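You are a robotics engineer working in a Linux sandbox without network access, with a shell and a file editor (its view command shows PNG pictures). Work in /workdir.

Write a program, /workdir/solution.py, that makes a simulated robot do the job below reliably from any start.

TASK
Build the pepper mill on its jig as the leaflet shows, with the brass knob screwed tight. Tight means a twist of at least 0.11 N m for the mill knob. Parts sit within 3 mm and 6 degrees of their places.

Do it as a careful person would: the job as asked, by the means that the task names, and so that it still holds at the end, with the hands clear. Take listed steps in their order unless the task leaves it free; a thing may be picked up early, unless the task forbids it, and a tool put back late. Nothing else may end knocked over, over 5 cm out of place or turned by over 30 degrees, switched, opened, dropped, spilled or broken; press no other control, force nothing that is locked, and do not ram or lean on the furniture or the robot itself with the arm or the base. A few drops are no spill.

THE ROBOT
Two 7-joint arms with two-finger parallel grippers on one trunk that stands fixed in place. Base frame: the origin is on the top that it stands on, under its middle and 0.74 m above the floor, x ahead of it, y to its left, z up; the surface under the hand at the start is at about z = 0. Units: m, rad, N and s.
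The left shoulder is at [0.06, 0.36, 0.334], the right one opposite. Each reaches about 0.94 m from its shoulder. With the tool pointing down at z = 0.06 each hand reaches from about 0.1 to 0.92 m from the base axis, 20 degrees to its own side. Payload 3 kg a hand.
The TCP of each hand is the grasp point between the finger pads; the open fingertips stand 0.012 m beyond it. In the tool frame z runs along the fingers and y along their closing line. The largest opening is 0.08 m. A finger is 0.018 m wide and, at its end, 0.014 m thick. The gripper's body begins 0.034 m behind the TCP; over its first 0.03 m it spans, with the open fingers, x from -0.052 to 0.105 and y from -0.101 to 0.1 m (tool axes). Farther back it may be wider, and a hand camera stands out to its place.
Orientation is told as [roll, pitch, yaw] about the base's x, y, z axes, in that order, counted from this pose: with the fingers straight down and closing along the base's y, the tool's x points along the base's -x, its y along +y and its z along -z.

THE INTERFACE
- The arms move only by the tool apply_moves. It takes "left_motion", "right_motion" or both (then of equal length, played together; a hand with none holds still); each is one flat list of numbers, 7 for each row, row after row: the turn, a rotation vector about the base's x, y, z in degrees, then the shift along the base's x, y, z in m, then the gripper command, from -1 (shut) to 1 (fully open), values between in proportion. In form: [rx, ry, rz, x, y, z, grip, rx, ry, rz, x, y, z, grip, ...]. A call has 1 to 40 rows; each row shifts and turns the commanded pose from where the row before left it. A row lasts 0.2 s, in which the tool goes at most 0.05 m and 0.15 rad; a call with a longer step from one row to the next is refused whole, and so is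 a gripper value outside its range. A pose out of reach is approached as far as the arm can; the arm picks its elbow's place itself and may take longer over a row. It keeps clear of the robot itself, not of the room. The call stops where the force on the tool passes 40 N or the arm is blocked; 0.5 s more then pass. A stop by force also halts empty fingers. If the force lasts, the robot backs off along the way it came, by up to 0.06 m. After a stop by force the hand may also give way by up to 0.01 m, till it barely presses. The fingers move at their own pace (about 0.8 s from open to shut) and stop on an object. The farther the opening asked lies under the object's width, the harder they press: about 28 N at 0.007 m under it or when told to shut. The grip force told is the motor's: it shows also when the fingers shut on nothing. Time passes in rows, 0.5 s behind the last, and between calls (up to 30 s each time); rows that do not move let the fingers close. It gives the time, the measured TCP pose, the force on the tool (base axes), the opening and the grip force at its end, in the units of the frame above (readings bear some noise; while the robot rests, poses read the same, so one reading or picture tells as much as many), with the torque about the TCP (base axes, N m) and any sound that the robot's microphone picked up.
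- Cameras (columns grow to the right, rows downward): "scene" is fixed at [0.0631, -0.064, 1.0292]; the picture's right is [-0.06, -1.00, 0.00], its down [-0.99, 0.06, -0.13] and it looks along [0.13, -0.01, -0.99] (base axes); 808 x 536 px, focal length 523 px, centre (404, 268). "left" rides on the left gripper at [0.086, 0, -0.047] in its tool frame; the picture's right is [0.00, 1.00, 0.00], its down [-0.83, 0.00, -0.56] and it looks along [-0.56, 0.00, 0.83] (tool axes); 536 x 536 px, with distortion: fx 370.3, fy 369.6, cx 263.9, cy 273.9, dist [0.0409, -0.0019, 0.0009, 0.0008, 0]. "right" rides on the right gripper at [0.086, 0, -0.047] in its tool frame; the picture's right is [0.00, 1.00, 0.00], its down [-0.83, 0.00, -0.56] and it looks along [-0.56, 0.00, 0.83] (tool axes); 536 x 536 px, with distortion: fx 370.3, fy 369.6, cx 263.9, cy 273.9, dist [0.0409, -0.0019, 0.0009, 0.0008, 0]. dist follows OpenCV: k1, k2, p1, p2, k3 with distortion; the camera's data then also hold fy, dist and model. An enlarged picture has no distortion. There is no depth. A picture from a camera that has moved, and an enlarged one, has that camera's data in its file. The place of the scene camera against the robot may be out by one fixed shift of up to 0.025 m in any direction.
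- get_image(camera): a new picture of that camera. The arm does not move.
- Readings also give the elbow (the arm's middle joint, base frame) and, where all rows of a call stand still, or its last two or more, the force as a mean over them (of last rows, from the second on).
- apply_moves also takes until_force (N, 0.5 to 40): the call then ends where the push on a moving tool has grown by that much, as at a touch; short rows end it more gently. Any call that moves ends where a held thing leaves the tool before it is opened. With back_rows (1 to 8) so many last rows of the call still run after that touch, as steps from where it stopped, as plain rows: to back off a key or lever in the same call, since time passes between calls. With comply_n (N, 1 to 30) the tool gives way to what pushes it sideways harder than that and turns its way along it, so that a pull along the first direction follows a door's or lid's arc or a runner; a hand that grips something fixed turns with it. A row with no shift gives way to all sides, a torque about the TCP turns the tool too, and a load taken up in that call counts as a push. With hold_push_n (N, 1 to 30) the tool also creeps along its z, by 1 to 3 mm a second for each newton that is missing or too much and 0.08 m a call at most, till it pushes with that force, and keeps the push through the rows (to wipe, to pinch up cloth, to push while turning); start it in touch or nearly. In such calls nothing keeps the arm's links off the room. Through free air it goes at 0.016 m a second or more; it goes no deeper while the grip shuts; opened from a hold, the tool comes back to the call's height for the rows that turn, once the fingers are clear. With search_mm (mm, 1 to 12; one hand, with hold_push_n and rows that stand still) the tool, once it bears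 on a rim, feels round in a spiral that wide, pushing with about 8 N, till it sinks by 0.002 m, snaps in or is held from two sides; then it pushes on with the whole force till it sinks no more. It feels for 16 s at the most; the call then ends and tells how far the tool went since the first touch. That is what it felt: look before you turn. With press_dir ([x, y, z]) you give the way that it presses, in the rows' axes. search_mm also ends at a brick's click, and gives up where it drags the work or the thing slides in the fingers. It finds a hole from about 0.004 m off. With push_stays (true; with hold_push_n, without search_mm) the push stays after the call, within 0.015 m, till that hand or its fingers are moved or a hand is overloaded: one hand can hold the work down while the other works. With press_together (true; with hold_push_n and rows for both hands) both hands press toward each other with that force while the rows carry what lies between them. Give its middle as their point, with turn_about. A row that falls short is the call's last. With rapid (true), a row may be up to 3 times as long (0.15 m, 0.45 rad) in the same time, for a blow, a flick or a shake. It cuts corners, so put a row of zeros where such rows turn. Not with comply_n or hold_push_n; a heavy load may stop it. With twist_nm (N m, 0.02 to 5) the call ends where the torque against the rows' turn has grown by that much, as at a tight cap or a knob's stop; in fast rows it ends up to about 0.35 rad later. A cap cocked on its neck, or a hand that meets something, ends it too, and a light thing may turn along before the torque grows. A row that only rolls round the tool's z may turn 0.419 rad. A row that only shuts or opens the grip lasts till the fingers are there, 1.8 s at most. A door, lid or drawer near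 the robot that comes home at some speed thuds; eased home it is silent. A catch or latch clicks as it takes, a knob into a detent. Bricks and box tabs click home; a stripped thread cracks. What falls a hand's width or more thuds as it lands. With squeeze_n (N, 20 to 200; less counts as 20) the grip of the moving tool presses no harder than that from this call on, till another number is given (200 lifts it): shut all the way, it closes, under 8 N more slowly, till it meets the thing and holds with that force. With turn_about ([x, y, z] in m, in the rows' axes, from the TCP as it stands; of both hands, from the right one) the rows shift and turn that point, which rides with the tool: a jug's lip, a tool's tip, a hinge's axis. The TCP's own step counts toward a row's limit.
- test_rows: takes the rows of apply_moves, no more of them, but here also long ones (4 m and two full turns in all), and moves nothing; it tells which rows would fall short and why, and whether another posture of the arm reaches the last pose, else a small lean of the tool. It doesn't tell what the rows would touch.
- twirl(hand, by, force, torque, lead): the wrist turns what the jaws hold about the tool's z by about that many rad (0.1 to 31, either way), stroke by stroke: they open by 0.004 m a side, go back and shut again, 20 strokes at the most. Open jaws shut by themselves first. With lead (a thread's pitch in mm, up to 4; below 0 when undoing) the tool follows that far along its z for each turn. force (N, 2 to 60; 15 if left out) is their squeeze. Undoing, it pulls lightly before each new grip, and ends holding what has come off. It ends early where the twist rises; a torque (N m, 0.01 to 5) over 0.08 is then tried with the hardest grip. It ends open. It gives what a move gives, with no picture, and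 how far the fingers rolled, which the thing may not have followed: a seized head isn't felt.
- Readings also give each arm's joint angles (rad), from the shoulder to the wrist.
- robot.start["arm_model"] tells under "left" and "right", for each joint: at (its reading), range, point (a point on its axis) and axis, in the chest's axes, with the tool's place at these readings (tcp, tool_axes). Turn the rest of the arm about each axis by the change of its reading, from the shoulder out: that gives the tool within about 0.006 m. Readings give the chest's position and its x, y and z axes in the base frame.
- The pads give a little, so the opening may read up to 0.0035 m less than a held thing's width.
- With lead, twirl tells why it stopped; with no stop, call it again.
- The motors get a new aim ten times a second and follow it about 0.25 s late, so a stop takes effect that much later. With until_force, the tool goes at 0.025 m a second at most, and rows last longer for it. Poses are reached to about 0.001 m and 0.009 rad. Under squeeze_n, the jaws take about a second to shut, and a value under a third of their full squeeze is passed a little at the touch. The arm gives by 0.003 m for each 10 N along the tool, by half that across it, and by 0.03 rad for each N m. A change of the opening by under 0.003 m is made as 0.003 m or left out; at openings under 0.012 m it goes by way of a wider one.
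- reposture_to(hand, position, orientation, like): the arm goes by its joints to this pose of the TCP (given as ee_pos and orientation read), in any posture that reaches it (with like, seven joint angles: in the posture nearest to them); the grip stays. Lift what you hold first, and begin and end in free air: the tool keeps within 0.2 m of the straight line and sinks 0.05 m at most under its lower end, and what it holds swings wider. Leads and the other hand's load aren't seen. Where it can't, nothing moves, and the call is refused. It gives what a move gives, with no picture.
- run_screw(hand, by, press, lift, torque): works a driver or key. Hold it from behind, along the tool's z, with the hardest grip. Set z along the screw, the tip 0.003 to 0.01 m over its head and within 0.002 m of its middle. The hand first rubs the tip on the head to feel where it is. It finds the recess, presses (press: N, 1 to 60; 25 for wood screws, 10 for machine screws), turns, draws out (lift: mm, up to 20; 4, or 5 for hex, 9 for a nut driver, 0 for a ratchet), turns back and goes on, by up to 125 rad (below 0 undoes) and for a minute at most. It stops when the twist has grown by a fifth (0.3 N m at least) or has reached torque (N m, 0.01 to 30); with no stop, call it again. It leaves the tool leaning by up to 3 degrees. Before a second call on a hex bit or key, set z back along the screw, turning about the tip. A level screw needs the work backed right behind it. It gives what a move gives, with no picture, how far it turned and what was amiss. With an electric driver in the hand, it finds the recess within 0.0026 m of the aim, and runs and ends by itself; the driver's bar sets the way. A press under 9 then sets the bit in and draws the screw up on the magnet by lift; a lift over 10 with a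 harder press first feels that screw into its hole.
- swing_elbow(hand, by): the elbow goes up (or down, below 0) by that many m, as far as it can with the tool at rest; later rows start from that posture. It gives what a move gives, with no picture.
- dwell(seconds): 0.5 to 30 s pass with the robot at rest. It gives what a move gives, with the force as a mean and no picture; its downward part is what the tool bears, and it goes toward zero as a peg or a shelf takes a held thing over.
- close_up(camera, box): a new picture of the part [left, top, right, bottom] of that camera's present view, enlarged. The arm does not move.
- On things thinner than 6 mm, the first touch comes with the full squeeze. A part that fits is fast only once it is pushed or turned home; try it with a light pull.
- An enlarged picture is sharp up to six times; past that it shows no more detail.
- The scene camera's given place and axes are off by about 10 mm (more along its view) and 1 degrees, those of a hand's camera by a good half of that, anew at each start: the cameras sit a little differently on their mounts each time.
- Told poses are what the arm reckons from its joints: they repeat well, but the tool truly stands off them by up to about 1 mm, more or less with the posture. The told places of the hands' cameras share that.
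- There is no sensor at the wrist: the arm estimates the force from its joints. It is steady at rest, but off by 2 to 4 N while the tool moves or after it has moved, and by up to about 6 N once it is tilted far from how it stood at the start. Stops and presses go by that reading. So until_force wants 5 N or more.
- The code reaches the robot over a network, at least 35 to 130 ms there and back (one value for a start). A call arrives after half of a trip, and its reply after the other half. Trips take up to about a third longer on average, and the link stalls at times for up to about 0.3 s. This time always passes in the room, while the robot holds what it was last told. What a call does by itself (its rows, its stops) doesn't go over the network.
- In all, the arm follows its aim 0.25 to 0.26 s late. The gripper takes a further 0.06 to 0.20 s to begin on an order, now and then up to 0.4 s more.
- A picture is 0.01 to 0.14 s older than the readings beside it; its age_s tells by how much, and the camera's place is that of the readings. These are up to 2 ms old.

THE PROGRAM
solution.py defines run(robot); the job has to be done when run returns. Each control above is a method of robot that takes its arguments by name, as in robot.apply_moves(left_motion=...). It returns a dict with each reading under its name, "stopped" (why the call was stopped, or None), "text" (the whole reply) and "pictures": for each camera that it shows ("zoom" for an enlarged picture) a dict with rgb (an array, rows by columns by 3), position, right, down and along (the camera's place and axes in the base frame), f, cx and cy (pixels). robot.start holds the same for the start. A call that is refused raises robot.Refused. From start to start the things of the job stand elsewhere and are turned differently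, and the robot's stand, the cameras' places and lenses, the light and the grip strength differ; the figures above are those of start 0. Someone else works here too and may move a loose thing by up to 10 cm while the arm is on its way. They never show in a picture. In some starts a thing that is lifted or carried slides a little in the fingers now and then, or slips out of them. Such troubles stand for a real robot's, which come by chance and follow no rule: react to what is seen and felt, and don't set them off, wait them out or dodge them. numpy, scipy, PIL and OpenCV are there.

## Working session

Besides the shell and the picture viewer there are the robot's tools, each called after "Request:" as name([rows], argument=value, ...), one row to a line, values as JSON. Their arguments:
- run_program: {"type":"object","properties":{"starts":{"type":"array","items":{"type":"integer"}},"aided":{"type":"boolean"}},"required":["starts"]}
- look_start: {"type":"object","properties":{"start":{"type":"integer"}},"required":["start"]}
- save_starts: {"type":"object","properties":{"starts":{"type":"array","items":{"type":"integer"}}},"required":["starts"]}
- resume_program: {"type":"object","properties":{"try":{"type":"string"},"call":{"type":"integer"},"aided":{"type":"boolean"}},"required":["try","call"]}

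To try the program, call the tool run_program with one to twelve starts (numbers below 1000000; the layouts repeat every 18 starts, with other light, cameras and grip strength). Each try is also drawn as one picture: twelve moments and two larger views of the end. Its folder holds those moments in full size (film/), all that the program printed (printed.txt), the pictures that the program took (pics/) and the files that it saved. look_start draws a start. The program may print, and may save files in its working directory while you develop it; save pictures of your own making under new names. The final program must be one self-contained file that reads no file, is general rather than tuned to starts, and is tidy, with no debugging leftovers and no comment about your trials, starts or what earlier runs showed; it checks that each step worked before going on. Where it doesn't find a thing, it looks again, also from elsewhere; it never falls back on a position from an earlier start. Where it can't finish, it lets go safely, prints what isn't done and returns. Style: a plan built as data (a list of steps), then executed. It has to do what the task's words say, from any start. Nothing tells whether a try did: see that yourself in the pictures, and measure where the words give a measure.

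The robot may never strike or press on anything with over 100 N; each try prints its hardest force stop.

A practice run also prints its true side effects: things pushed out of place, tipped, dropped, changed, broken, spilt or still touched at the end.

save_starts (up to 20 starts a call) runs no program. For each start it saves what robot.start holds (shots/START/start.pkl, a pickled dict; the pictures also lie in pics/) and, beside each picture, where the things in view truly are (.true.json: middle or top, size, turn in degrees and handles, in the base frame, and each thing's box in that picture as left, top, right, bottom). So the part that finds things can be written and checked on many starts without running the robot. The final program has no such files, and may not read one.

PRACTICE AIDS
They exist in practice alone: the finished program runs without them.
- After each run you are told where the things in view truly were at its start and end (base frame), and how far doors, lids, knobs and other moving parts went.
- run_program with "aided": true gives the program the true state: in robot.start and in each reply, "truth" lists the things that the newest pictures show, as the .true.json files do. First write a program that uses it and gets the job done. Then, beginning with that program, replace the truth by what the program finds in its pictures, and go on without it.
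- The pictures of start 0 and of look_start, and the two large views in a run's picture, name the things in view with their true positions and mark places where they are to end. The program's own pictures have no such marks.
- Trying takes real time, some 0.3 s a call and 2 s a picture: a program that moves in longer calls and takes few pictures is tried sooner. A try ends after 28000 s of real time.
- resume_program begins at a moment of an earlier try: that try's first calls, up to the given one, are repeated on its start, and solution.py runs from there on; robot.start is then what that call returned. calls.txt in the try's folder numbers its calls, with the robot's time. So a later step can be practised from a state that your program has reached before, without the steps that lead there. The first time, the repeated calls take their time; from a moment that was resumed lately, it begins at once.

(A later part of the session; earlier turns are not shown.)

```bash
cd /workdir; sed -n 530,1120p solution.py
```

```text
# Balls that cover the right arm: link, place from the shoulder with all joints
# at zero, radius. The left arm is its mirror image.
ARM_BALLS = np.array([
    (0, 0.0, 0.0, -0.27, 0.08), (0, -0.07, 0.0, -0.27, 0.09), (0, 0.0, 0.0, -0.17, 0.065),
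    (1, 0.0, 0.0, -0.08, 0.075), (1, 0.0, 0.06, 0.0, 0.07), (1, 0.0, -0.06, 0.0, 0.07),
    (2, 0.0, 0.0, 0.1, 0.07), (3, 0.0, 0.0, 0.19, 0.062), (3, 0.02, 0.0, 0.26, 0.065),
    (3, 0.0825, 0.05, 0.316, 0.06), (3, 0.0825, -0.05, 0.316, 0.06),
    (4, 0.03, 0.0, 0.38, 0.068), (5, 0.0, 0.0, 0.45, 0.06), (5, 0.0, 0.025, 0.52, 0.058),
    (5, 0.0, 0.075, 0.575, 0.045), (5, 0.0, 0.088, 0.635, 0.048), (5, 0.0, 0.08, 0.7, 0.062),
    (6, 0.0, 0.0, 0.7, 0.064), (6, -0.045, 0.0, 0.7, 0.056), (6, -0.088, 0.0, 0.652, 0.052),
    (6, -0.088, 0.0, 0.725, 0.05)])
TRUNK_BALLS, FOREARM_FROM = slice(0, 7), 14

# Balls that cover the wrist, the camera and the gripper's body, in tool axes.
WRIST_BALLS = [(0.0, 0.0, -0.14, 0.052)] + [(0.0, side * y, z, r) for side in (-1, 1) for y, z, r in
                                            ((0.06, -0.145, 0.03), (0.085, -0.105, 0.02))]
CAMERA_BALLS = [(0.093, 0.0, -0.068, 0.025), (0.065, 0.0, -0.086, 0.008), (0.045, 0.0, -0.094, 0.008)]
PALM_BALLS = ([(0.0, y, -0.08, 0.026) for y in np.linspace(-0.08, 0.08, 7)]
              + [(x, y, -0.047, 0.011) for x in (-0.01, 0.01) for y in np.linspace(-0.093, 0.093, 13)]
              + [(-0.044, y, z, 0.009) for y in (-0.011, 0.011) for z in (-0.056, -0.079)])
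HAND_BALLS = np.array(WRIST_BALLS + CAMERA_BALLS + PALM_BALLS)

OPEN = 0.08
ARM_GUARD, HAND_GUARD = 0.018, 0.031  # how far the robot keeps its links and its hands from itself
POLE = [(-0.01, 0.0, 0.035, 1.1), (0.0, 0.0, 0.06, 0.115), (0.04, 0.0, 0.045, 0.115)]
LEAFLET_HALF_WIDTH, LEAFLET_HEIGHT, LEAFLET_RUN, LEAFLET_DEPTH = 0.21, 0.265, 0.135, 0.2


def finger_balls(gap):
    """Balls that cover the fingers at an opening, in tool axes."""
    return np.array([(x, side * (gap / 2 + y), z, r) for side in (-1, 1) for x, y, z, r in
                     ((-0.004, 0.007, 0.005, 0.0095), (0.004, 0.007, 0.005, 0.0095),
                      (0.0, 0.012, -0.012, 0.011), (0.0, 0.02, -0.028, 0.012))])


@dataclass
class Room:
    """What a moving arm has to keep clear of."""
    posts: list            # x, y, radius and top of upright cylinders
    blocks: list           # pose, half lengths and top of boxes on the table
    leaflet: Pose          # the middle of its front edge, with x to its back
    wall: float            # the x of the wall behind the table
    other_arm: np.ndarray  # balls
    floor: float = 0.0     # the height that all but the fingers stay above
    slack: float = 0.0     # how much of the usual margin is given up in a tight place

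    def distance(self, points):
        posts = np.array(self.posts)
        across = norm(points[..., None, :2] - posts[:, :2]) - posts[:, 2]
        nearest = np.minimum(self.outside(across, points[..., 2:] - posts[:, 3]).min(-1), self.wall - points[..., 0])
        for pose, half, top in self.blocks:
            beside = np.abs(pose.into(points)[..., :2]) - half
            across = self.outside(beside[..., 0], beside[..., 1])
            nearest = np.minimum(nearest, self.outside(across, points[..., 2] - top))
        x, y, z = np.moveaxis(self.leaflet.into(points), -1, 0)
        front = (z * LEAFLET_RUN - x * LEAFLET_HEIGHT) / np.hypot(LEAFLET_RUN, LEAFLET_HEIGHT)
        section = np.maximum(np.maximum(front, x - LEAFLET_DEPTH), z - LEAFLET_HEIGHT)
        return np.minimum(nearest, self.outside(section, np.abs(y) - LEAFLET_HALF_WIDTH) - 0.006)

    @staticmethod
    def outside(a, b):
        return np.hypot(np.maximum(a, 0), np.maximum(b, 0)) + np.minimum(np.maximum(a, b), 0)


class Chain:
    """Kinematics of one arm; q holds one posture in each row."""

    def __init__(self, model, chest):
        self.low, self.high = np.array(model["range"]).T + [[0.01], [-0.01]]
        self.points = chest.out(np.array(model["point"]))
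        self.axes = unit(np.array(model["axis"]) @ chest.R.T)
        self.tool = chest @ Pose(np.array(model["tcp"]), np.array(model["tool_axes"]).T)
        links = self.links(-np.array([model["at"]]))
        p, R = self.tcp(links)
        self.points, self.axes = (v[0] for v in self.joints(links))
        self.tool = Pose(p[0], nearest_rotation(R[0]))
        self.shoulder = self.points[0]
        self.handedness = np.sign(self.axes[0, 2])

    def links(self, q):
        """How each link is turned and shifted from where it is at zero."""
        R, p = np.tile(np.eye(3), (len(q), 8, 1, 1)), np.zeros((len(q), 8, 3))
        for j, (point, axis) in enumerate(zip(self.points, self.axes)):
            k = np.cross(np.eye(3), axis)
            angle = q[:, j, None, None]
            R[:, j + 1] = R[:, j] @ (np.eye(3) + np.sin(angle) * k + (1 - np.cos(angle)) * (k @ k))
            p[:, j + 1] = p[:, j] + (R[:, j] - R[:, j + 1]) @ point
        return R, p

    def joints(self, links):
        R, p = links[0][:, :7], links[1][:, :7]
        return np.einsum("njab,jb->nja", R, self.points) + p, np.einsum("njab,jb->nja", R, self.axes)

    def tcp(self, links):
        return links[0][:, 7] @ self.tool.p + links[1][:, 7], links[0][:, 7] @ self.tool.R

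    def pose(self, q):
        p, R = self.tcp(self.links(q[None]))
        return Pose(p[0], R[0])

    def balls(self, q, carried):
        """Centres and radii of the arm's balls, then of those in tool axes."""
        links = self.links(q)
        link = ARM_BALLS[:, 0].astype(int)
        at_zero = ARM_BALLS[:, 1:4] * [1, self.handedness, 1] + self.shoulder
        arm = np.einsum("nsab,sb->nsa", links[0][:, link], at_zero)
        p, R = self.tcp(links)
        hand = carried[:, :3] @ np.swapaxes(R, 1, 2) + p[:, None]
        return np.hstack([arm + links[1][:, link], hand]), np.r_[ARM_BALLS[:, 4], carried[:, 3]]

    def jacobian(self, links):
        points, axes = self.joints(links)
        return np.swapaxes(np.dstack([np.cross(axes, self.tcp(links)[0][:, None] - points), axes]), 1, 2)

    def step(self, q, p, R, centring=0.0):
        """The smallest change of the joints toward a pose, and what was missing before it."""
        links = self.links(q)
        at, axes = self.tcp(links)
        error, jacobian = np.hstack([p - at, turn_between(axes, R)]), self.jacobian(links)
        place = (2 * q - self.low - self.high) / (self.high - self.low)
        drift = -centring * place ** 5
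        free = np.ones_like(q)
        for _ in range(2):
            j = jacobian * free[:, None]
            rest = error[..., None] - j @ drift[..., None]
            solved = np.linalg.solve(j @ np.swapaxes(j, 1, 2) + 1e-4 * np.eye(6), rest)
            change = (np.swapaxes(j, 1, 2) @ solved)[..., 0] + drift * free
            free = free * ~((np.abs(place) > 0.999) & (change * place > 0))
        change *= np.minimum(1, 0.35 / np.maximum(np.abs(change).max(1, keepdims=True), 1e-9))
        return np.clip(q + change, self.low, self.high), norm(error[:, :3]) + 0.1 * norm(error[:, 3:])

    def postures(self, p, R):
        """Postures that reach the poses, and for each the index of its pose."""
        sign = self.handedness
        seeds = np.array([(sign * swing, bend, -sign * 1.15 * swing, 2.3, sign * wrist, 1.0, 0.0)
                          for swing, bend, wrist in ((0, 0.2, 0), (1, 0.7, 0.8), (-1, 0.7, -0.8),
                                                     (1.3, -0.9, -1.5), (-1.3, -0.9, 1.5))])
        index = np.repeat(np.arange(len(p)), 2 * len(seeds))
        q = np.tile(np.repeat(seeds, 2, axis=0), (len(p), 1))
        p, R = p[index], R[index]
        q[:, 0] += sign * heading(p - self.shoulder)
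        roll = turn_between(self.tcp(self.links(q))[1], R)
        q[:, 6] = np.einsum("na,na->n", roll, self.joints(self.links(q))[1][:, 6])
        q[1::2, 6] -= np.sign(q[1::2, 6]) * 2 * np.pi
        usable = (q[:, 6] > self.low[6] - 1) & (q[:, 6] < self.high[6] + 1)
        q, p, R, index = np.clip(q, self.low, self.high)[usable], p[usable], R[usable], index[usable]
        for centring in [0.15] * 24 + [0.0] * 5:
            q, missing = self.step(q, p, R, centring)
        return q[missing < 5e-4], index[missing < 5e-4]

    def strain(self, q):
        """Grows as a posture nears the joints' ends or a singularity, stretches out or drops its elbow."""
        room, links = np.minimum(q - self.low, self.high - q), self.links(q)
        elbow, jacobian = self.joints(links)[0][:, 3], self.jacobian(links)
        agility = np.sqrt(np.abs(np.linalg.det(jacobian @ np.swapaxes(jacobian, 1, 2))))
        return ((np.maximum(1 - room / [0.4, 0.4, 0.4, 0.2, 0.4, 0.3, 0.4], 0) ** 2).sum(1)
                + 3 * np.maximum(1 - agility / 0.04, 0) ** 2
                + 2 * np.maximum(1.1 - q[:, 3], 0) + 4 * np.maximum(0.56 - elbow[:, 2], 0))

    def clearance(self, q, room, carried):
        """The least room around the arm and what it carries, less a margin for the arm."""
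        centres, radii = self.balls(q, np.vstack([HAND_BALLS, carried]))
        arm, fixed = len(ARM_BALLS), len(ARM_BALLS) + len(HAND_BALLS)
        gaps = room.distance(centres) - radii + room.slack
        gaps[:, :fixed] = np.minimum(gaps[:, :fixed], centres[:, :fixed, 2] - radii[:fixed] - room.floor)
        gaps[:, :arm + len(WRIST_BALLS)] -= 0.008
        least = gaps[:, TRUNK_BALLS.stop:].min(1)
        guarded = radii + np.where(np.arange(len(radii)) < arm, ARM_GUARD, HAND_GUARD) - room.slack
        for balls, reach, first in ((centres[:, TRUNK_BALLS], radii[TRUNK_BALLS], FOREARM_FROM),
                                    (room.other_arm[None, :, :3], room.other_arm[:, 3], TRUNK_BALLS.stop)):
            near = centres[:, first:]
            squares = ((near ** 2).sum(2)[..., None] + (balls ** 2).sum(2)[:, None]
                       - 2 * near @ np.swapaxes(balls, 1, 2))
            apart = np.sqrt(np.maximum(squares, 0)) - reach - guarded[first:, None]
            least = np.minimum(least, apart.min((1, 2)))
        return least

    def follow(self, q, legs, room, carried):
        """Simulates straight legs (p, R) from each posture.

        Gives the last postures, the least clearance (negative where a leg is
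        out of reach) and the greatest strain on the way.
        """
        least, strain = np.full(len(q), np.inf), self.strain(q)
        for p, R in legs:
            p0, R0 = self.tcp(self.links(q))
            shift, rotvec = p - p0, turn_between(R0, R)
            count = int(max(norm(shift).max() / 0.025, norm(rotvec).max() / 0.15)) + 1
            for share in np.arange(1, count + 1) / count:
                before = q
                for _ in range(3):
                    q, missing = self.step(q, p0 + share * shift, turn(share * rotvec) @ R0)
                lost = (missing > 0.001) | (np.abs(q - before).max(1) > 0.45)
                least = np.minimum(least, np.where(lost, -1.0, self.clearance(q, room, carried)))
                strain = np.maximum(strain, self.strain(q))
        return q, least, strain


# ---------------------------------------------------------- finding things

BALL = 1.15 * unit(np.array([v for v in itertools.product((-1, 0, 1), repeat=3) if any(v)], float))


def leaflet_corners(pose, margin=0.0):
    section = [(-margin, 0), (LEAFLET_DEPTH + margin, 0), (LEAFLET_RUN - margin, LEAFLET_HEIGHT + margin)]
    return pose.out(np.array([(x, side * (LEAFLET_HALF_WIDTH + margin), z)
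                              for x, z in section for side in (-1, 1)]))


def leaflet_contrast(views, places):
    """For places (x, y, yaw): how much brighter than its surroundings the sheet's rim would be."""
    across = np.linspace(-0.95, 0.95, 20) * LEAFLET_HALF_WIDTH
    slope = unit(np.array([LEAFLET_RUN, 0, LEAFLET_HEIGHT]))
    rim = [((0, y, 0), slope) for y in across]
    rim += [(s * slope + (0, side * LEAFLET_HALF_WIDTH, 0), (0, -side, 0))
            for side in (-1, 1) for s in np.linspace(0.01, 0.12, 7)]
    points, inward = np.swapaxes(np.array(rim), 0, 1)
    axes, origins = np.swapaxes(about_z(places[:, 2]), 1, 2), at_height(places, 0)[:, None]
    total, count = 0, 0
    for view in views:
        red = cv2.GaussianBlur(np.log(view.rgb[..., 0].astype(np.float32) + 10), (0, 0), 1.5)
        inner, outer = (view.project((points + step * inward) @ axes + origins) for step in (0.014, -0.014))
        shown = view.shows(inner) & view.shows(outer)
        total += (np.clip((sample(red, inner) - sample(red, outer)) / 0.5, -1, 1) * shown).sum(1)
        count += shown.sum(1)
    return total / np.maximum(count, 20)


def find_leaflet(views):
    best, span = np.array([0.5, 0.0, 0.0]), np.array([0.18, 0.36, 0.45])
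    for steps in ((12, 20, 7), (5, 5, 5)):
        places = best + span * lattice(steps)
        contrast = leaflet_contrast(views, places)
        best, span = places[contrast > contrast.max() - 0.02].mean(0), 1.5 * span / steps
    return Pose(at_height(best, 0), about_z(best[2])), contrast.max()


@dataclass
class Top:
    """A level rectangle on which things may lie."""
    middle: Pose
    half: np.ndarray

    def spans(self, points):
        return (np.abs(self.middle.into(points)[..., :2]) < self.half).all(-1)


class Sight:
    """A view of a top: where it is not hidden by known solids, and where it looks odd."""

    def __init__(self, view, top, solids, smoothing):
        self.view, self.level = view, top.middle.p[2]
        grid = np.dstack(np.meshgrid(*(np.arange(n, dtype=float) for n in view.size)))
        self.open = top.spans(view.on_level(grid, self.level))
        for points in solids:
            if view.camera.into(points)[..., 2].max() > 0.01:
                self.open &= ~view.cover(points)
        logs = np.log(cv2.GaussianBlur(view.rgb.astype(np.float32), (0, 0), 0.9) + 10)
        tint = logs - logs.mean(2, keepdims=True)
        usual = np.median(tint[self.open], axis=0) if self.open.any() else 0
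        bare = self.open & (norm(tint - usual) < 0.08)
        for _ in range(2):
            sums = np.dstack([logs, np.ones(bare.shape)]).astype(np.float32) * bare[..., None]
            sums = cv2.GaussianBlur(sums, (0, 0), smoothing) + 0.003 * sums.mean((0, 1)) + 1e-9
            self.colour = logs - sums[..., :3] / sums[..., 3:]
            light = self.colour.mean(2)
            odd = np.hypot(norm(self.colour - light[..., None]) / 0.07, light / 0.3) > 1
            bare = self.open & (cv2.dilate(odd.astype(np.uint8), np.ones((7, 7))) == 0)
        odd = cv2.morphologyEx((odd & self.open).astype(np.uint8), cv2.MORPH_CLOSE, np.ones((3, 3)))
        self.contours = cv2.findContours(odd, cv2.RETR_EXTERNAL, cv2.CHAIN_APPROX_NONE)[0]
        self.odd = cv2.drawContours(odd, self.contours, -1, 1, cv2.FILLED) > 0

    def blobs(self):
        """The odd patches that are larger than crumbs: large ones first, those that are cut off last."""
        inner = cv2.erode(np.pad(self.open[1:-1, 1:-1], 1).astype(np.uint8), np.ones((3, 3)))
< truncated lines 276-290 >
...de(self.odd.astype(np.uint8), np.ones((width, width))))
        return (norm(self.view.on_level(np.c_[columns, rows].astype(float), 0.0) - at_height(point, 0)) < reach).any()

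    def likeness(self, thing, pose):
        """How well a thing at a pose would account for an odd patch, by outline and colour, if it shows whole."""
        cover = self.view.cover(thing.hull(pose))
        rim = 2 * int(0.004 * self.view.scale(pose.p)) + 1
        near = cv2.dilate(cover.astype(np.uint8), np.ones((rim, rim))) > 0
        inside = cover & self.odd
        if not inside.any():
            return 0.0
        overlap = inside.sum() / max((cover & self.open | near & self.odd).sum(), 0.6 * cover.sum())
        colour = np.median(self.colour[inside] @ np.array([[1, 0, -1], [1 / 3] * 3]).T, axis=0)
        cut_off = 1 - self.view.shows(self.view.project(thing.hull(pose))).mean()
        return overlap - 3 * cut_off - np.abs(colour - np.clip(colour, *np.transpose(thing.colour))) @ [1.5, 0.7]


@dataclass
class Blob:
    view: View
    pixel: np.ndarray
    length: float
    yaw: float
    area: float
    cut: bool

    def point(self, height):
        return self.view.on_level(self.pixel, height)


def poses_for(blob, thing, tilt, level):
    """Guesses at how a thing at a tilt lies in a blob, each with how far it may be off."""
    lying, slack = abs(np.sin(tilt)) > 0.1, 0.02 if thing is HOLDER else 0.005  # the shaft is in the holder's blob
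    for yaw in blob.yaw + np.arange(0, 12, 6 if thing is SHAFT else 1) * np.pi / 6 if lying else thing.spins:
        guess = thing.resting(tilt, yaw).raised(level)
        guess = guess.shifted(at_height(blob.point(thing.middle(guess)[2]), 0))
        sides = cv2.minAreaRect(blob.view.project(thing.hull(guess)).astype(np.float32))[1]
        yield guess, slack + abs(blob.length - max(sides) / blob.view.scale(guess.p)) / 2


def identify(sight, blob, things, fallen, depth=0.0):
    """The thing that accounts best for a blob: its score from 0 to 2, the thing and its pose.

    The outline alone is enough for the shaft, which mirrors the table, and for what lies on the jig's wood.
    """
    best = 0.0, None, None
    for thing in sorted(things, key=lambda thing: abs(thing.size - blob.length)):
        if best[0] > 1.5 or blob.length < max((1.0 if blob.cut else 1.4) * thing.radius, thing.height / 8):
            continue
        for tilt in np.radians((0, *thing.rests) if thing in fallen else (0,)):
            for guess, slack in poses_for(blob, thing, tilt, sight.level):
                lying = is_lying(guess)
                free = freedom((slack, slack, depth), (0, 0, 0.3 if lying else 0.15 * thing.keyed))
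                pose, support = locate(sight.view, thing, guess, free, keep=1 if lying or thing.keyed else 3)
                if support > max(best[0] - 1, 0.2):
                    faint = thing is SHAFT or sight.level > 0
                    likeness = max(sight.likeness(thing, pose), support * faint)
                    best = max(best, (support + likeness, thing, pose), key=lambda found: found[0])
    return best


# ------------------------------------------------------------------ routes

HOVER, TOP_HEIGHT, STAND_BACK, LEAST_ROOM = 0.065, 0.44, 0.055, 0.003

# Bends of the four inner joints that take a change of posture round an obstacle, the least first.
DETOURS = sorted(np.pad(np.vstack([size * lattice((1, 1, 1, 1)) for size in (0.3, 0.7)]), ((0, 0), (0, 3))), key=norm)


def subdivided(corners, step):
    return np.vstack([np.linspace(start, end, int(np.abs(end - start).max() / step) + 2)[1:]
                      for start, end in zip(corners, corners[1:])])


def plan_travel(chain, start, end, room):
    """Postures a short step apart that lead through free air from one posture to another."""
    fingers = finger_balls(OPEN)
    first, last = chain.clearance(np.array([start, end]), room, fingers)
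    for detour in DETOURS if last > 0 else ():
        bends = np.clip(np.linspace(start, end, 4)[1:3] + detour, chain.low, chain.high)
        corners = [start, *bends, end] if detour.any() else [start, end]
        if chain.clearance(subdivided(corners, 0.08), room, fingers).min() > 0.7 * min(0.05, first, last) - 0.002:
            return subdivided(corners, 0.9)
    raise Trouble("there is no free way to change the posture")


class Ways:
    """Candidate ways for one arm; each of its arrays has a row for every way."""

    def __init__(self, **arrays):
        self.__dict__.update(arrays)

    def __len__(self):
        return len(self.price)

    def __getitem__(self, rows):
        return Ways(**{name: array[rows] for name, array in vars(self).items()})

    def priced(self, extra):
        ways = self[:]
        ways.price = self.price + extra
        return ways

    def resemble(self, grip):
        """Which of the ways take hold much as at a pose."""
        return (norm(self.point - grip.p) < 0.025) & ((tool_axes(self.yaw, self.lean) * grip.R).sum((1, 2)) > 2.92)

    def fanned(self, name, options):
        """Every way once with each of the options."""
        ways = self[np.repeat(np.arange(len(self)), len(options))]
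        setattr(ways, name, np.array(options)[np.tile(np.arange(len(options)), len(self))])
        return ways

    def driven(self, chain, legs, room, carried, keep=40):
        """The best of the ways that can go on along the legs."""
        ways = self[:]
        ways.q, least, strain = chain.follow(self.q, legs, room, carried)
        ways.strain, ways.least = np.maximum(self.strain, strain), np.minimum(self.least, least)
        order = np.argsort(ways.cost)
        ways = ways[order[ways.least[order] > LEAST_ROOM]]
        if not len(ways):
            raise Trouble("there is no free way")
        distinct = np.unique(np.c_[ways.q / 4, ways.yaw, ways.lean, ways.end_lean].round(1),
                             axis=0, return_index=True)[1]
        return ways[np.sort(distinct)[:keep]]

    @property
    def cost(self):
        return self.price + self.strain + 2 * np.maximum(1 - self.least / 0.02, 0) ** 2


@dataclass
class Route:
    """The posture that an arm starts from, high over the table, and the poses that it takes a part through."""
    cost: float
    top: np.ndarray
    via: Pose
    hover: Pose
    grip: Pose
    out: Pose
    aside: Pose
    over: Pose
    end: Pose

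    @property
    def poses(self):
        return self.via, self.hover, self.grip, self.hover, self.via, self.out, self.aside, self.over, self.end


def carry_height(part):
    return 0.08 if part is SHAFT else TIP_HEIGHT + 0.014


def stood_back(points, yaw):
    """Where the TCP has to be for its camera to see a point past the held part."""
    return points + STAND_BACK * about_z(yaw)[..., 0]


def lowest_grip(lean):
    """The height of the TCP at which the hand just clears the table."""
    body = HAND_BALLS[:, 3] - HAND_BALLS[:, :3] @ tool_axes(0.0, lean)[2] + LEAST_ROOM + 0.001
    return max(0.014 * np.cos(lean) + 0.009 * abs(np.sin(lean)), body.max())


def grip_yaws(part, pose):
    """The headings of the hand at which its fingers meet a part squarely."""
    if is_lying(pose):
        return heading(pose.axis) + np.array([0, np.pi])
    return pose.yaw + np.arange(4) * QUARTER if part is SHAFT else np.arange(24) * np.pi / 12


def grip_opening(part, pose):
    radius = part.radius if part is SHAFT else norm((part.hull(pose) - part.middle(pose))[:, :2]).max()
    return min(OPEN, 2 * radius + 0.014)


def ways_to_mill(part, pose, jig):
    """The ways to bring an upright part to the mill.

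    The shaft's tip must stay clear of the hand, so a part is let go where the
    hand can't follow it any further, and slides down the rest of the way.
    """
    rank, lean, lift, yaw = np.array([(rank, *grip, yaw) for rank, grip in enumerate(part.grips)
                                      for yaw in grip_yaws(part, pose)]).T
    turns = jig.yaw - pose.yaw + np.arange(4) * QUARTER if part.keyed else np.arange(12) * np.pi / 6
    height = np.maximum(part.seat + lift, TIP_HEIGHT - np.where(lean > 0, 0.09, 0.03))
    return Ways(price=1.5 * rank, point=pose.out(lift[:, None] * UP), yaw=yaw, lean=lean, end_lean=lean, lift=lift,
                end=at_height(np.tile(jig.p, (len(lift), 1)), height), turns=np.tile(turns, (len(lift), 1)))


def ways_to_spot(part, pose, spot, outward, tight):
    """The ways to set a part down on a spot.

    A fallen part is turned so near to upright that it settles that way. One
    that stands on its head is laid on its side. Else it is only moved, and left
    pointing outward from the arm, from where it is easiest to stand up. In a
    tight place it may be taken askew or by its ends, and is only moved.
    """
    hull, rows, yaws = part.hull(pose), [], grip_yaws(part, pose)
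    leans = np.radians([-45, -27, -20, -10, 0, 10, 20, 33, 45, 54, 63, 70, 80])
    grasps = itertools.product(yaws[::2] if pose.tilt > 3 else yaws, [0.0], leans[1:-3], leans)
    if tight:
        skews = range(-26, 27, 13) if part is SHAFT else range(-75, 91, 15)
        skews = np.radians(skews if is_lying(pose) else (0, 7.5))
        grasps = [(yaw + skew, skew, lean, lean) for yaw, skew, lean in itertools.product(yaws, skews, leans[1:-3])]
    for yaw, skew, lean, end_lean in grasps:
        axes = tool_axes(yaw, lean)
        rotation = tool_axes(yaw, end_lean) @ axes.T
        tilt = np.arccos(np.clip((rotation @ pose.axis)[2], -1, 1))
        if is_upright(pose):
            along, price = part.grips[0][1], abs(lean) if end_lean == lean else None
        elif tilt < part.safe_tilt:
            along, price = part.hold, 5 * tilt
        elif pose.tilt > 2.2 and abs(tilt - QUARTER) < 0.33:
            along, price = part.height / 2, 5 * abs(tilt - QUARTER)
        else:
            along, price = part.height / 2, 8 + abs(lean) if end_lean == lean else None
        if price is None:
            continue
        point = pose.out(along * UP)
        if is_upright(pose) and lean > 0.9:
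            point = point - 0.006 * at_height(axes[:, 2], 0)
        near = np.abs((hull - point) @ axes[:, 0]) < 0.035
        point = point + axes[:, 2] * min(0.031 + ((hull - point) @ axes[:, 2])[near].min(initial=0), 0)
        point[2] = max(point[2], part.ground(pose) + lowest_grip(lean))
        lift = -((hull - point) @ rotation[2]).min()
        reaches = norm(point - pose.out(along * UP)) < part.shape.radius_at(along) + 0.011
        if reaches and lift > lowest_grip(end_lean) - 0.004:
            rows.append((price + 3 * abs(skew), yaw, lean, end_lean, max(lift, lowest_grip(end_lean)), *point))
    rows = np.array(rows).reshape(-1, 8)
    price, yaw, lean, end_lean, lift = rows[:, :5].T
    turns = np.where((lean == end_lean)[:, None] & is_lying(pose),
                     outward - heading(pose.axis) + np.linspace(-1, 1, 12), np.arange(12) * np.pi / 6)
    return Ways(price=price, point=rows[:, 5:], yaw=yaw, lean=lean, end_lean=end_lean, lift=lift,
                end=at_height(np.tile(spot, (len(rows), 1)), lift), turns=turns)


def plan_route(chain, ways, part, pose, room, goal_room):
    """Picks the best way to take a part and to bring it to its goal.

    The ways tell the grasp (point, yaw, lean), the goal (end, end_lean), how
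    high the TCP is over the part's bottom (lift) and the turns that it may
    make on the way. The arm comes down to a point (via), goes on to hover over
    or behind the grasp, and leaves as it came. From a tight place it goes on
    straight ahead (out) before it turns toward the goal.
    """
    opening, height = grip_opening(part, pose), carry_height(part)
    fingers = finger_balls(opening)
    q, index = chain.postures(ways.point, tool_axes(ways.yaw, ways.lean))
    ways = ways[index]
    ways.q, ways.strain, ways.least = q, np.zeros(len(q)), np.ones(len(q))
    if not len(q):
        raise Trouble("it is out of reach")
    ways = ways.driven(chain, [(ways.point, tool_axes(ways.yaw, ways.lean))], room, fingers, keep=80)

    ways = ways.fanned("slant", [0.0, 1.0])
    ways.price = ways.price + 0.3 * ways.slant
    ways.hover = -HOVER * tool_axes(ways.yaw, ways.slant * ways.lean)[:, :, 2]
    lifted = part.hull(pose) + ways.hover[:, None, None] * np.linspace(0, 0.6, 7)[:, None, None]
    gaps = room.distance(lifted).min(2)
    ways = ways[(gaps.min(1) > np.minimum(gaps[:, 0] - 0.001, 0.002)) | (ways.slant == 0)]
    ways = ways.driven(chain, [(ways.point + ways.hover, tool_axes(ways.yaw, ways.lean))], room, fingers)

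    outward = at_height(ways.point[0] - chain.shoulder, 0)
    onward = at_height(ways.end[0] - ways.point[0], 0)
    vias = [0 * UP, unit(outward) * np.clip(0.38 - norm(outward), -0.1, 0.25), unit(onward) * min(0.15, norm(onward))]
    if room.slack:
        vias += itertools.product((0.0, 0.08, 0.16), np.linspace(-0.16, 0.16, 5), [0.0])
    ways = ways.fanned("via", vias)
    ways.price = ways.price + norm(ways.via)
    ways.via = at_height(ways.point + ways.hover + ways.via, height + ways.lift)
    load = np.vstack([fingers, [0, 0, 0, opening / 2]])
    ways = ways.driven(chain, [(ways.via, tool_axes(ways.yaw, ways.lean))], room, load)
    ways = ways.driven(chain, [(at_height(ways.via, TOP_HEIGHT), tool_axes(ways.yaw, ways.lean))],
                       room, fingers, keep=32)
    ways.top_q, hover = ways.q, ways.point + ways.hover
    legs = [(point, tool_axes(ways.yaw, ways.lean)) for point in (ways.via, hover, ways.point, hover, ways.via)]
    ways = ways.driven(chain, legs, room, fingers, keep=24)

    ways = ways.fanned("out", [(0.2, -1, 0), (0.32, -1, 0)] if room.slack else [(-1, -1, 0)])
    ways.out = np.maximum(ways.via, ways.out)
    ways = ways.driven(chain, [(ways.out, tool_axes(ways.yaw, ways.lean))], room, load, keep=24)
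    ways = ways.fanned("end_yaw", np.arange(12))
    ways.end_yaw = ways.yaw + ways.turns[np.arange(len(ways)), ways.end_yaw % ways.turns.shape[1]]
    ways = ways[np.arange(len(ways)) % 12 < ways.turns.shape[1]]
    twist = np.abs(wrap(ways.end_yaw - ways.yaw))
    ways = ways.priced(0.1 * twist)[twist < 2.8]
    over = at_height(ways.end, height + ways.lift)
    axes = tool_axes(ways.end_yaw, ways.end_lean)
    ways = ways.driven(chain, [(stood_back(over, ways.end_yaw), axes)], goal_room, load, keep=24)
    axes = tool_axes(ways.end_yaw, ways.end_lean)
    legs = [(at_height(ways.end, height + ways.lift), axes), (ways.end, axes),
            (at_height(ways.end, TOP_HEIGHT), axes)]
    way = ways.driven(chain, legs, goal_room, fingers)[0]
    over = at_height(way.end, height + way.lift)
    taking = [Pose(p, tool_axes(way.yaw, way.lean)) for p in (way.via, way.point + way.hover, way.point, way.out)]
    bringing = [Pose(p, tool_axes(way.end_yaw, way.end_lean)) for p in (stood_back(over, way.end_yaw), over, way.end)]
    return Route(way.cost, way.top_q, *taking, *bringing)


# ----------------------------------------------------------------- the arm
```

```bash
cd /workdir; sed -n 1120,1470p solution.py
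```

```text
# Poses of the left hand for resting and for looking over the table: place, yaw, lean.
REST = (0.33, 0.55, 0.55), 0.5, 0.0
OVERVIEW = (0.34, 0.25, 0.52), 0.0, 0.44
LOOKOUTS = (((0.45, 0.42, 0.46), 0.4, 0.5), ((0.3, 0.08, 0.46), -0.5, 0.5),
            ((0.25, 0.15, 0.44), -0.3, 0.15), ((0.27, 0.56, 0.44), 0.3, 0.15))


class Dropped(Trouble):
    """The held part has left the fingers."""


class Arm:
    """One arm with its gripper and its camera."""

    def __init__(self, robot, side, bench):
        start = robot.start
        self.robot, self.bench, self.side, self.outward = robot, bench, side, 1 if side == "left" else -1
        chest = Pose(np.array(start["chest position"]), nearest_rotation(np.array(start["chest axes"]).T))
        self.chain = Chain(start["arm_model"][side], chest)
        self.read(start)
        self.lens = start["pictures"][side]
        self.mount = self.told_mount = self.pose.inverse() @ camera_pose(self.lens)
        self.opening, self.trail = OPEN, []
        self.wary = False                # whether it is in a tight place, or has run into something
        self.holding = self.held = None  # a part, and its pose in the tool
        self.origin = None               # where the hand hovered, and where that part stood
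        self.jig = None                  # the jig's pose as this arm reckons it
        self.rest = self.postures_at(*REST, mirrored=True)[0]

    @property
    def other(self):
        return next(arm for arm in self.bench.arms if arm is not self)

    def read(self, reply):
        axes = Rotation.from_euler("xyz", reply[f"{self.side}_orientation"]).as_matrix()
        self.pose = Pose(np.array(reply[f"{self.side}_ee_pos"]), axes @ FINGERS_DOWN)
        self.q = np.array(reply[f"{self.side}_joint angles"])
        self.gap = reply[f"{self.side}_finger_gap"]
        self.force = np.array(reply[f"{self.side}_wrist_force"])
        return reply

    def motion(self, rows):
        grip = 2 * self.opening / OPEN - 1
        return {f"{self.side}_motion": [float(v) for row in rows for v in (*np.degrees(row[:3]), *row[3:], grip)]}

    def play(self, rows, **options):
        """Plays rows of turn and shift; tells whether they ran to their end."""
        for first in range(0, len(rows), 40):
            reply = self.read(self.robot.apply_moves(**self.motion(rows[first:first + 40]), **options))
            if self.holding and ("left the tool" in (reply["stopped"] or "") or self.gap < 0.003):
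                part, self.holding = self.holding, None
                raise Dropped(f"the {part.name} slipped out of the fingers")
            if "blocked" in (reply["stopped"] or ""):
                raise Trouble(f"the {self.side} arm was blocked")
            if reply["stopped"]:
                return False
        return True

    def rows_to(self, goal, pace):
        step = self.pose.step_to(goal)
        count = int(max(norm(step[3:]) / pace, norm(step[:3]) / min(0.14, 10 * pace))) + 1
        return [step / count] * count + [np.zeros(6)]

    def is_at(self, goal):
        return norm(goal.p - self.pose.p) < 0.003 and norm(turn_between(self.pose.R, goal.R)) < 0.03

    def glide(self, goal, pace):
        """Goes straight toward a pose, by feel when it is wary; tells whether nothing stopped it."""
        free = self.feel(goal, force=12) if self.wary else self.play(self.rows_to(goal, pace))
        self.wary |= not free
        return free

    def move(self, goal, pace=0.04):
        """Goes straight to a pose through free air."""
        for _ in range(2):
            if not self.glide(goal, pace):
                raise Trouble(f"the {self.side} arm was stopped on its way")
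            if self.is_at(goal):
                return
        raise Trouble(f"the {self.side} arm fell short")

    def feel(self, goal, pace=0.004, force=7):
        """Goes slowly toward a pose; tells whether it got there without a touch."""
        return self.play(self.rows_to(goal, pace), until_force=force)

    def approach(self, goal):
        """Feels its way to a pose at which it should touch nothing."""
        for _ in range(2):
            self.feel(goal)
            if self.is_at(goal):
                return
        self.wary = True
        raise Trouble(f"the {self.side} hand met something on its way down")

    def set_opening(self, opening):
        self.opening = opening
        self.play([np.zeros(6)] * 2)

    def travel(self, goal):
        """Goes by its joints to a posture, high over all that stands on the table."""
        if norm(self.chain.pose(goal).p - self.pose.p) < 0.01 and np.abs(goal - self.q).max() < 0.15:
            return
        room = replace(self.bench.room(self), other_arm=self.other.balls(self.other.q),
                       floor=min(LEAFLET_HEIGHT + 0.03, self.pose.p[2] - 0.06))
        for q in plan_travel(self.chain, self.q, goal, room):
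            pose = self.chain.pose(q)
            angles = Rotation.from_matrix(pose.R @ FINGERS_DOWN).as_euler("xyz")
            reply = self.robot.reposture_to(hand=self.side, position=pose.p.tolist(),
                                            orientation=angles.tolist(), like=q.tolist())
            if self.read(reply)["stopped"]:
                raise Trouble(f"the {self.side} arm was stopped while changing its posture")

    def postures_at(self, point, yaw, lean, mirrored=False):
        """The postures for a pose, the easiest first; a mirrored pose is told as for the left hand."""
        if mirrored:
            point, yaw = np.multiply(point, [1, self.outward, 1]), yaw * self.outward
        q, _ = self.chain.postures(np.array([point]), tool_axes(yaw, lean)[None])
        if not len(q):
            raise Trouble(f"a place is out of the {self.side} arm's reach")
        return q[np.argsort(self.chain.strain(q) + 0.1 * np.abs(q[:, 2]))]

    def station(self, point, yaw, lean, mirrored=False):
        """Goes by its joints to a pose high over the table."""
        q = self.postures_at(point, yaw, lean, mirrored)
        self.travel(q[np.argmax(self.chain.clearance(q, self.bench.room(self), finger_balls(OPEN)) > 0.01)])

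    def park(self):
        self.travel(self.rest)

    def rise(self):
        """Goes straight up as far as it can, forgets its trail and opens its fingers."""
        if self.pose.p[2] < TOP_HEIGHT - 0.02:
            self.glide(Pose(at_height(self.pose.p, TOP_HEIGHT), self.pose.R), 0.04)
        self.trail, self.wary = [], False
        if self.opening < OPEN:
            self.set_opening(OPEN)

    def let_go(self):
        self.holding = None
        self.set_opening(min(OPEN, self.gap + 0.018))

    def set_down(self, goal):
        """Lowers the held part till it touches, lets go of it and draws back."""
        self.advance(goal.raised(0.025), pace=0.03)
        self.feel(goal.raised(-0.001), pace=0.003)
        self.let_go()
        self.retreat(len(self.trail) - 1, pace=0.02)

    def put_down(self):
        """Lowers the held part where it is till it touches, and lets go of it."""
        self.feel(self.pose.raised(-self.holding.hull(self.pose @ self.held)[:, 2].min()))
        self.let_go()

    def presenting(self, place):
        """The tool's pose at which the held part stands upright at a place."""
        pose = self.pose @ self.held
        twist = wrap(place.yaw - pose.yaw, QUARTER) if self.holding.keyed else 0.0
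        axes = about_z(twist) @ righting(pose.axis) @ self.pose.R
        return Pose(place.p - axes @ self.held.p, axes)

    def advance(self, goal, pace=0.04):
        """Moves on, and remembers the way back."""
        self.trail.append(self.pose)
        self.move(goal, pace)

    def retreat(self, depth=0, pace=0.04):
        """Goes back along its trail till so many of its poses are left."""
        while len(self.trail) > depth:
            self.move(self.trail[-1], pace)
            self.trail.pop()

    def clearance(self, goals, room):
        legs = [(goal.p[None], goal.R[None]) for goal in goals]
        return self.chain.follow(self.q[None], legs, room, finger_balls(self.opening))[1][0]

    def can_reach(self, goals):
        """Whether the robot itself would follow straight legs through some poses."""
        rows = [start.step_to(end) for start, end in zip((self.pose, *goals), goals)]
        return "every row is in reach" in self.robot.test_rows(**self.motion(rows))["text"]

    def fingers(self):
        return [(FINGER, self.pose @ Pose(np.array([0, side * (self.gap / 2 + 0.007), -0.049]), about_z(QUARTER)))
                for side in (-1, 1)]

    def solids(self):
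        """Points around each piece of the arm that can show in a picture."""
        near = np.vstack([PALM_BALLS, finger_balls(self.gap) * [1, 1, 1, 1.5]])
        centres, radii = self.chain.balls(self.q[None], near)
        return list(centres[0][:, None] + BALL * radii[:, None, None])

    def balls(self, q):
        centres, radii = self.chain.balls(q[None], np.vstack([HAND_BALLS, finger_balls(OPEN)]))
        return np.c_[centres[0], radii]

    def look(self, point=None, reach=0.0):
        """The camera's whole view, or an enlarged one of what is near a point."""
        height, width = self.lens["rgb"].shape[:2]
        box = [0, 0, width, height]
        if point is not None:
            x, y, depth = (self.pose @ self.mount).into(point)
            half = np.clip(self.lens["f"] * reach / max(depth, 0.02), height / 12, height / 2)
            middle = [self.lens["cx"], self.lens["cy"]] + self.lens["f"] * np.array([x, y]) / max(depth, 0.02)
            middle = np.clip(middle, half, [width - half, height - half])
            box = [int(round(v)) for v in (*(middle - half), *(middle + half))]
        picture = self.robot.close_up(camera=self.side, box=box)["pictures"]["zoom"]
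        return View(picture, camera_pose(picture) @ self.told_mount.inverse(), self.mount)


# --------------------------------------------------------------- the table

SURE = 1.05  # the score from which a thing counts as identified

# The jig stands in the middle of the table, whose far edge is at a wall.
HALF_TABLE, NEAREST_JIG = np.array([0.4, 0.6]), Pose(np.array([0.29, 0.0, 0.0]))


class Bench:
    """What is known of the things on the table."""

    def __init__(self, robot):
        self.arms = [Arm(robot, side, self) for side in ("left", "right")]
        self.leaflet = Pose(np.array([1.0, 0.0, 0.0]))
        self.places = {}     # the poses of the jig, the holder and the loose parts
        self.scores = {}     # how well each was seen
        self.built = []      # the parts that sit in the mill
        self.fallen = set()  # the parts that may have tipped over
        feet = [at_height(arm.chain.shoulder, 0) for arm in self.arms]
        self.posts = POLE + [(*foot[:2], 0.075, 0.06) for foot in feet]
        self.blocks = [(Pose(foot - [0.06, 0, 0]), np.array([0.075, 0.1]), 0.015) for foot in feet]

    @property
    def table(self):
        return Top(Pose(at_height(self.places.get(JIG, NEAREST_JIG).p, 0)), HALF_TABLE - 0.012)

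    @property
    def board(self):
        return Top(self.places[JIG].raised(BOARD_HEIGHT), np.full(2, 0.056))

    def missing(self, things):
        return [thing for thing in things if thing not in self.places and thing not in self.built]

    def seat(self, part, jig=None):
        jig = jig or self.places[JIG]
        return Pose(at_height(jig.p, part.seat), jig.R)

    def mill(self, jig=None):
        return [(part, self.seat(part, jig)) for part in self.built]

    def things(self, but=None):
        return [(thing, pose) for thing, pose in self.places.items() if thing is not but] + self.mill()

    def room(self, arm, but=None, mill=True):
        posts, blocks = list(self.posts), list(self.blocks)
        for thing, pose in self.things(but):
            if thing in (JIG, HOLDER):
                top, half = thing.shape.outside[1]
                blocks.append((pose, half * np.array([1, thing.shape.stretch]), top))
            elif thing in self.built and not mill:
                continue
            elif abs(pose.axis[2]) > 0.9:
                posts.append((*thing.middle(pose)[:2], thing.radius, thing.hull(pose)[:, 2].max()))
            else:
                points = pose.out(np.linspace(0.1, 0.9, 2 + int(thing.height / 0.015))[:, None] * thing.height * UP)
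                posts += [(x, y, thing.radius, z + thing.radius) for x, y, z in points]
        if mill and JIG in self.places:
            posts.append((*self.places[JIG].p[:2], 0.019, BOSS_HEIGHT))
        if SHAFT in self.missing(PARTS) and HOLDER in self.places:
            posts.append((*self.places[HOLDER].p[:2], 0.03, TIP_HEIGHT))
        wall = self.table.middle.p[0] + HALF_TABLE[0] - 0.002
        return Room(posts, blocks, self.leaflet, wall, arm.other.balls(arm.other.rest))

    def sight(self, view, top, smoothing):
        """A view with everything masked that is known to be there, or may be in its seat."""
        solids = [solid for arm in self.arms for solid in arm.solids()]
        things = self.things(but=JIG if top.middle.p[2] else None)
        if JIG in self.places:
            things += [(BOSS, self.places[JIG]), *((part, self.seat(part)) for part in PARTS[len(self.built):][:1])]
        solids += [np.vstack([(x, y, z) + BALL * (r, r, 0) for z in (0, high)]) for x, y, r, high in self.posts]
        solids += [pose.out((lattice((1, 1, 1)) + UP) * (*half, high / 2)) for pose, half, high in self.blocks]
        solids += [(thing.hull(pose)[:, None] + 0.003 * BALL).reshape(-1, 3) for thing, pose in things]
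        return Sight(view, top, solids + [leaflet_corners(self.leaflet, 0.012)], smoothing)

    def scan(self, arm, view, top, things, depth=0.0):
        """Enlarges the odd patches of a view, one by one, till the things are found."""
        if SHAFT in self.missing(things):
            self.find_shaft_in_holder(arm)
        tried = []
        while self.missing(things):
            fresh = [blob for blob in self.sight(view, top, smoothing=16).blobs()
                     if all(norm(blob.pixel - old.pixel) > 3 for old in tried)]
            if not fresh or len(tried) > 25:
                return
            blob = fresh[0]
            tried.append(blob)
            wanted = self.missing(things)
            if blob.length < min(thing.radius for thing in wanted):
                continue
            sight = self.sight(arm.look(blob.point(0.015), 0.6 * blob.length + 0.012), top, smoothing=60)
            rivals = [thing for thing in things if thing in wanted or self.scores.get(thing, 2) < 1.4]
            score, thing, pose = identify(sight, blob, rivals, self.fallen, depth)
            if score < SURE and not blob.cut and blob.length > 0.013 and set(wanted) - self.fallen:
                score, thing, pose = max((score, thing, pose), identify(sight, blob, wanted, wanted, depth),
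                                         key=lambda found: found[0])
            if score > (self.scores[thing] if thing in self.places else SURE) and not self.is_in_fixture(thing, pose):
                self.places[thing], self.scores[thing] = pose, score
                if thing in self.fallen:
                    self.places[thing] = self.settled(sight.view, thing, pose)

    def settled(self, view, part, pose):
        """A part that seems to be inside the jig's board rests on it, and so is nearer to the camera."""
        seeming = part.middle(pose)
        level = part.resting(np.radians(part.rests[0]), heading(pose.axis)) if part is SHAFT else pose
        middle = view.on_level(view.project(seeming), part.middle(level)[2] - part.ground(level) + BOARD_HEIGHT)
        inside = self.board.spans(np.vstack([part.hull(pose), seeming])).any()
        over = replace(self.board, half=JIG.shape.outside[0, 1]).spans(middle)
        return level.shifted(middle - part.middle(level)) if inside and over else pose

    def is_in_fixture(self, thing, pose):
        return thing in PARTS and is_upright(pose) and any(
            norm((pose.p - self.places[fixture].p)[:2]) < 0.025 for fixture in (JIG, HOLDER))

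    def find_shaft_in_holder(self, arm):
        guess = self.places[HOLDER].raised(HOLDER.shape.bore[0, 0])
        sway = freedom((0.002, 0.002, 0), (0.04, 0.04, 0))
        if locate(arm.look(SHAFT.middle(guess), 0.08), ROD, guess, sway, self.things(), pivot=guess.p)[1] > 0.3:
            self.places[SHAFT], self.scores[SHAFT] = guess, 2

    def free_spots(self, arm, count=3):
        """Places well inside the table's edges that have much room around them and are handy for an arm."""
        spots = [0.34, self.places[JIG].p[1], 0.0] + lattice((9, 23, 1))[1::3] * [0.18, HALF_TABLE[1] - 0.14, 0]
        room = self.room(arm)
        space = np.minimum(room.distance(spots), room.distance(spots + 0.14 * UP) - 0.05)
        awkward = np.abs(norm(spots - at_height(arm.chain.shoulder, 0)) - 0.37)
        merit, found = np.minimum(space, 0.12) - 0.4 * awkward - 0.03 * norm(spots - self.places[JIG].p), []
        for _ in range(count):
            found.append(spots[merit.argmax()])
            merit[norm(spots - found[-1]) < 0.1] = -1
        return found


# ----------------------------------------------------------------- the job

# Stands for looking at the jig: change of the hand's yaw, its lean, the camera's distance.
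CALIBRATION_STANDS = (0.0, 0.0, 0.3), (-1.2, 0.0, 0.19), (-0.6, LEAN, 0.19), (0.6, LEAN, 0.19), (1.2, 0.0, 0.19)
INSPECTION_STANDS = (-0.8, 0.0, 0.24), (0.8, 0.0, 0.24), (-0.2, 0.0, 0.3), (1.3, 0.0, 0.3), (-1.3, 0.0, 0.3)

# Where a part is tried next when it doesn't go on: mm along and across the hand, and a turn.
NUDGES = ((0, 0, 0), (0, 0, 0), (1, 0, 0), (-1, 0, 0), (0, 0.8, 0.06), (0, -0.8, -0.06), (2, 0, 0), (-2, 0, 0),
          (0, 0, 0.14), (0, 0, -0.14), (3, 0, 0), (-3, 0, 0))
```

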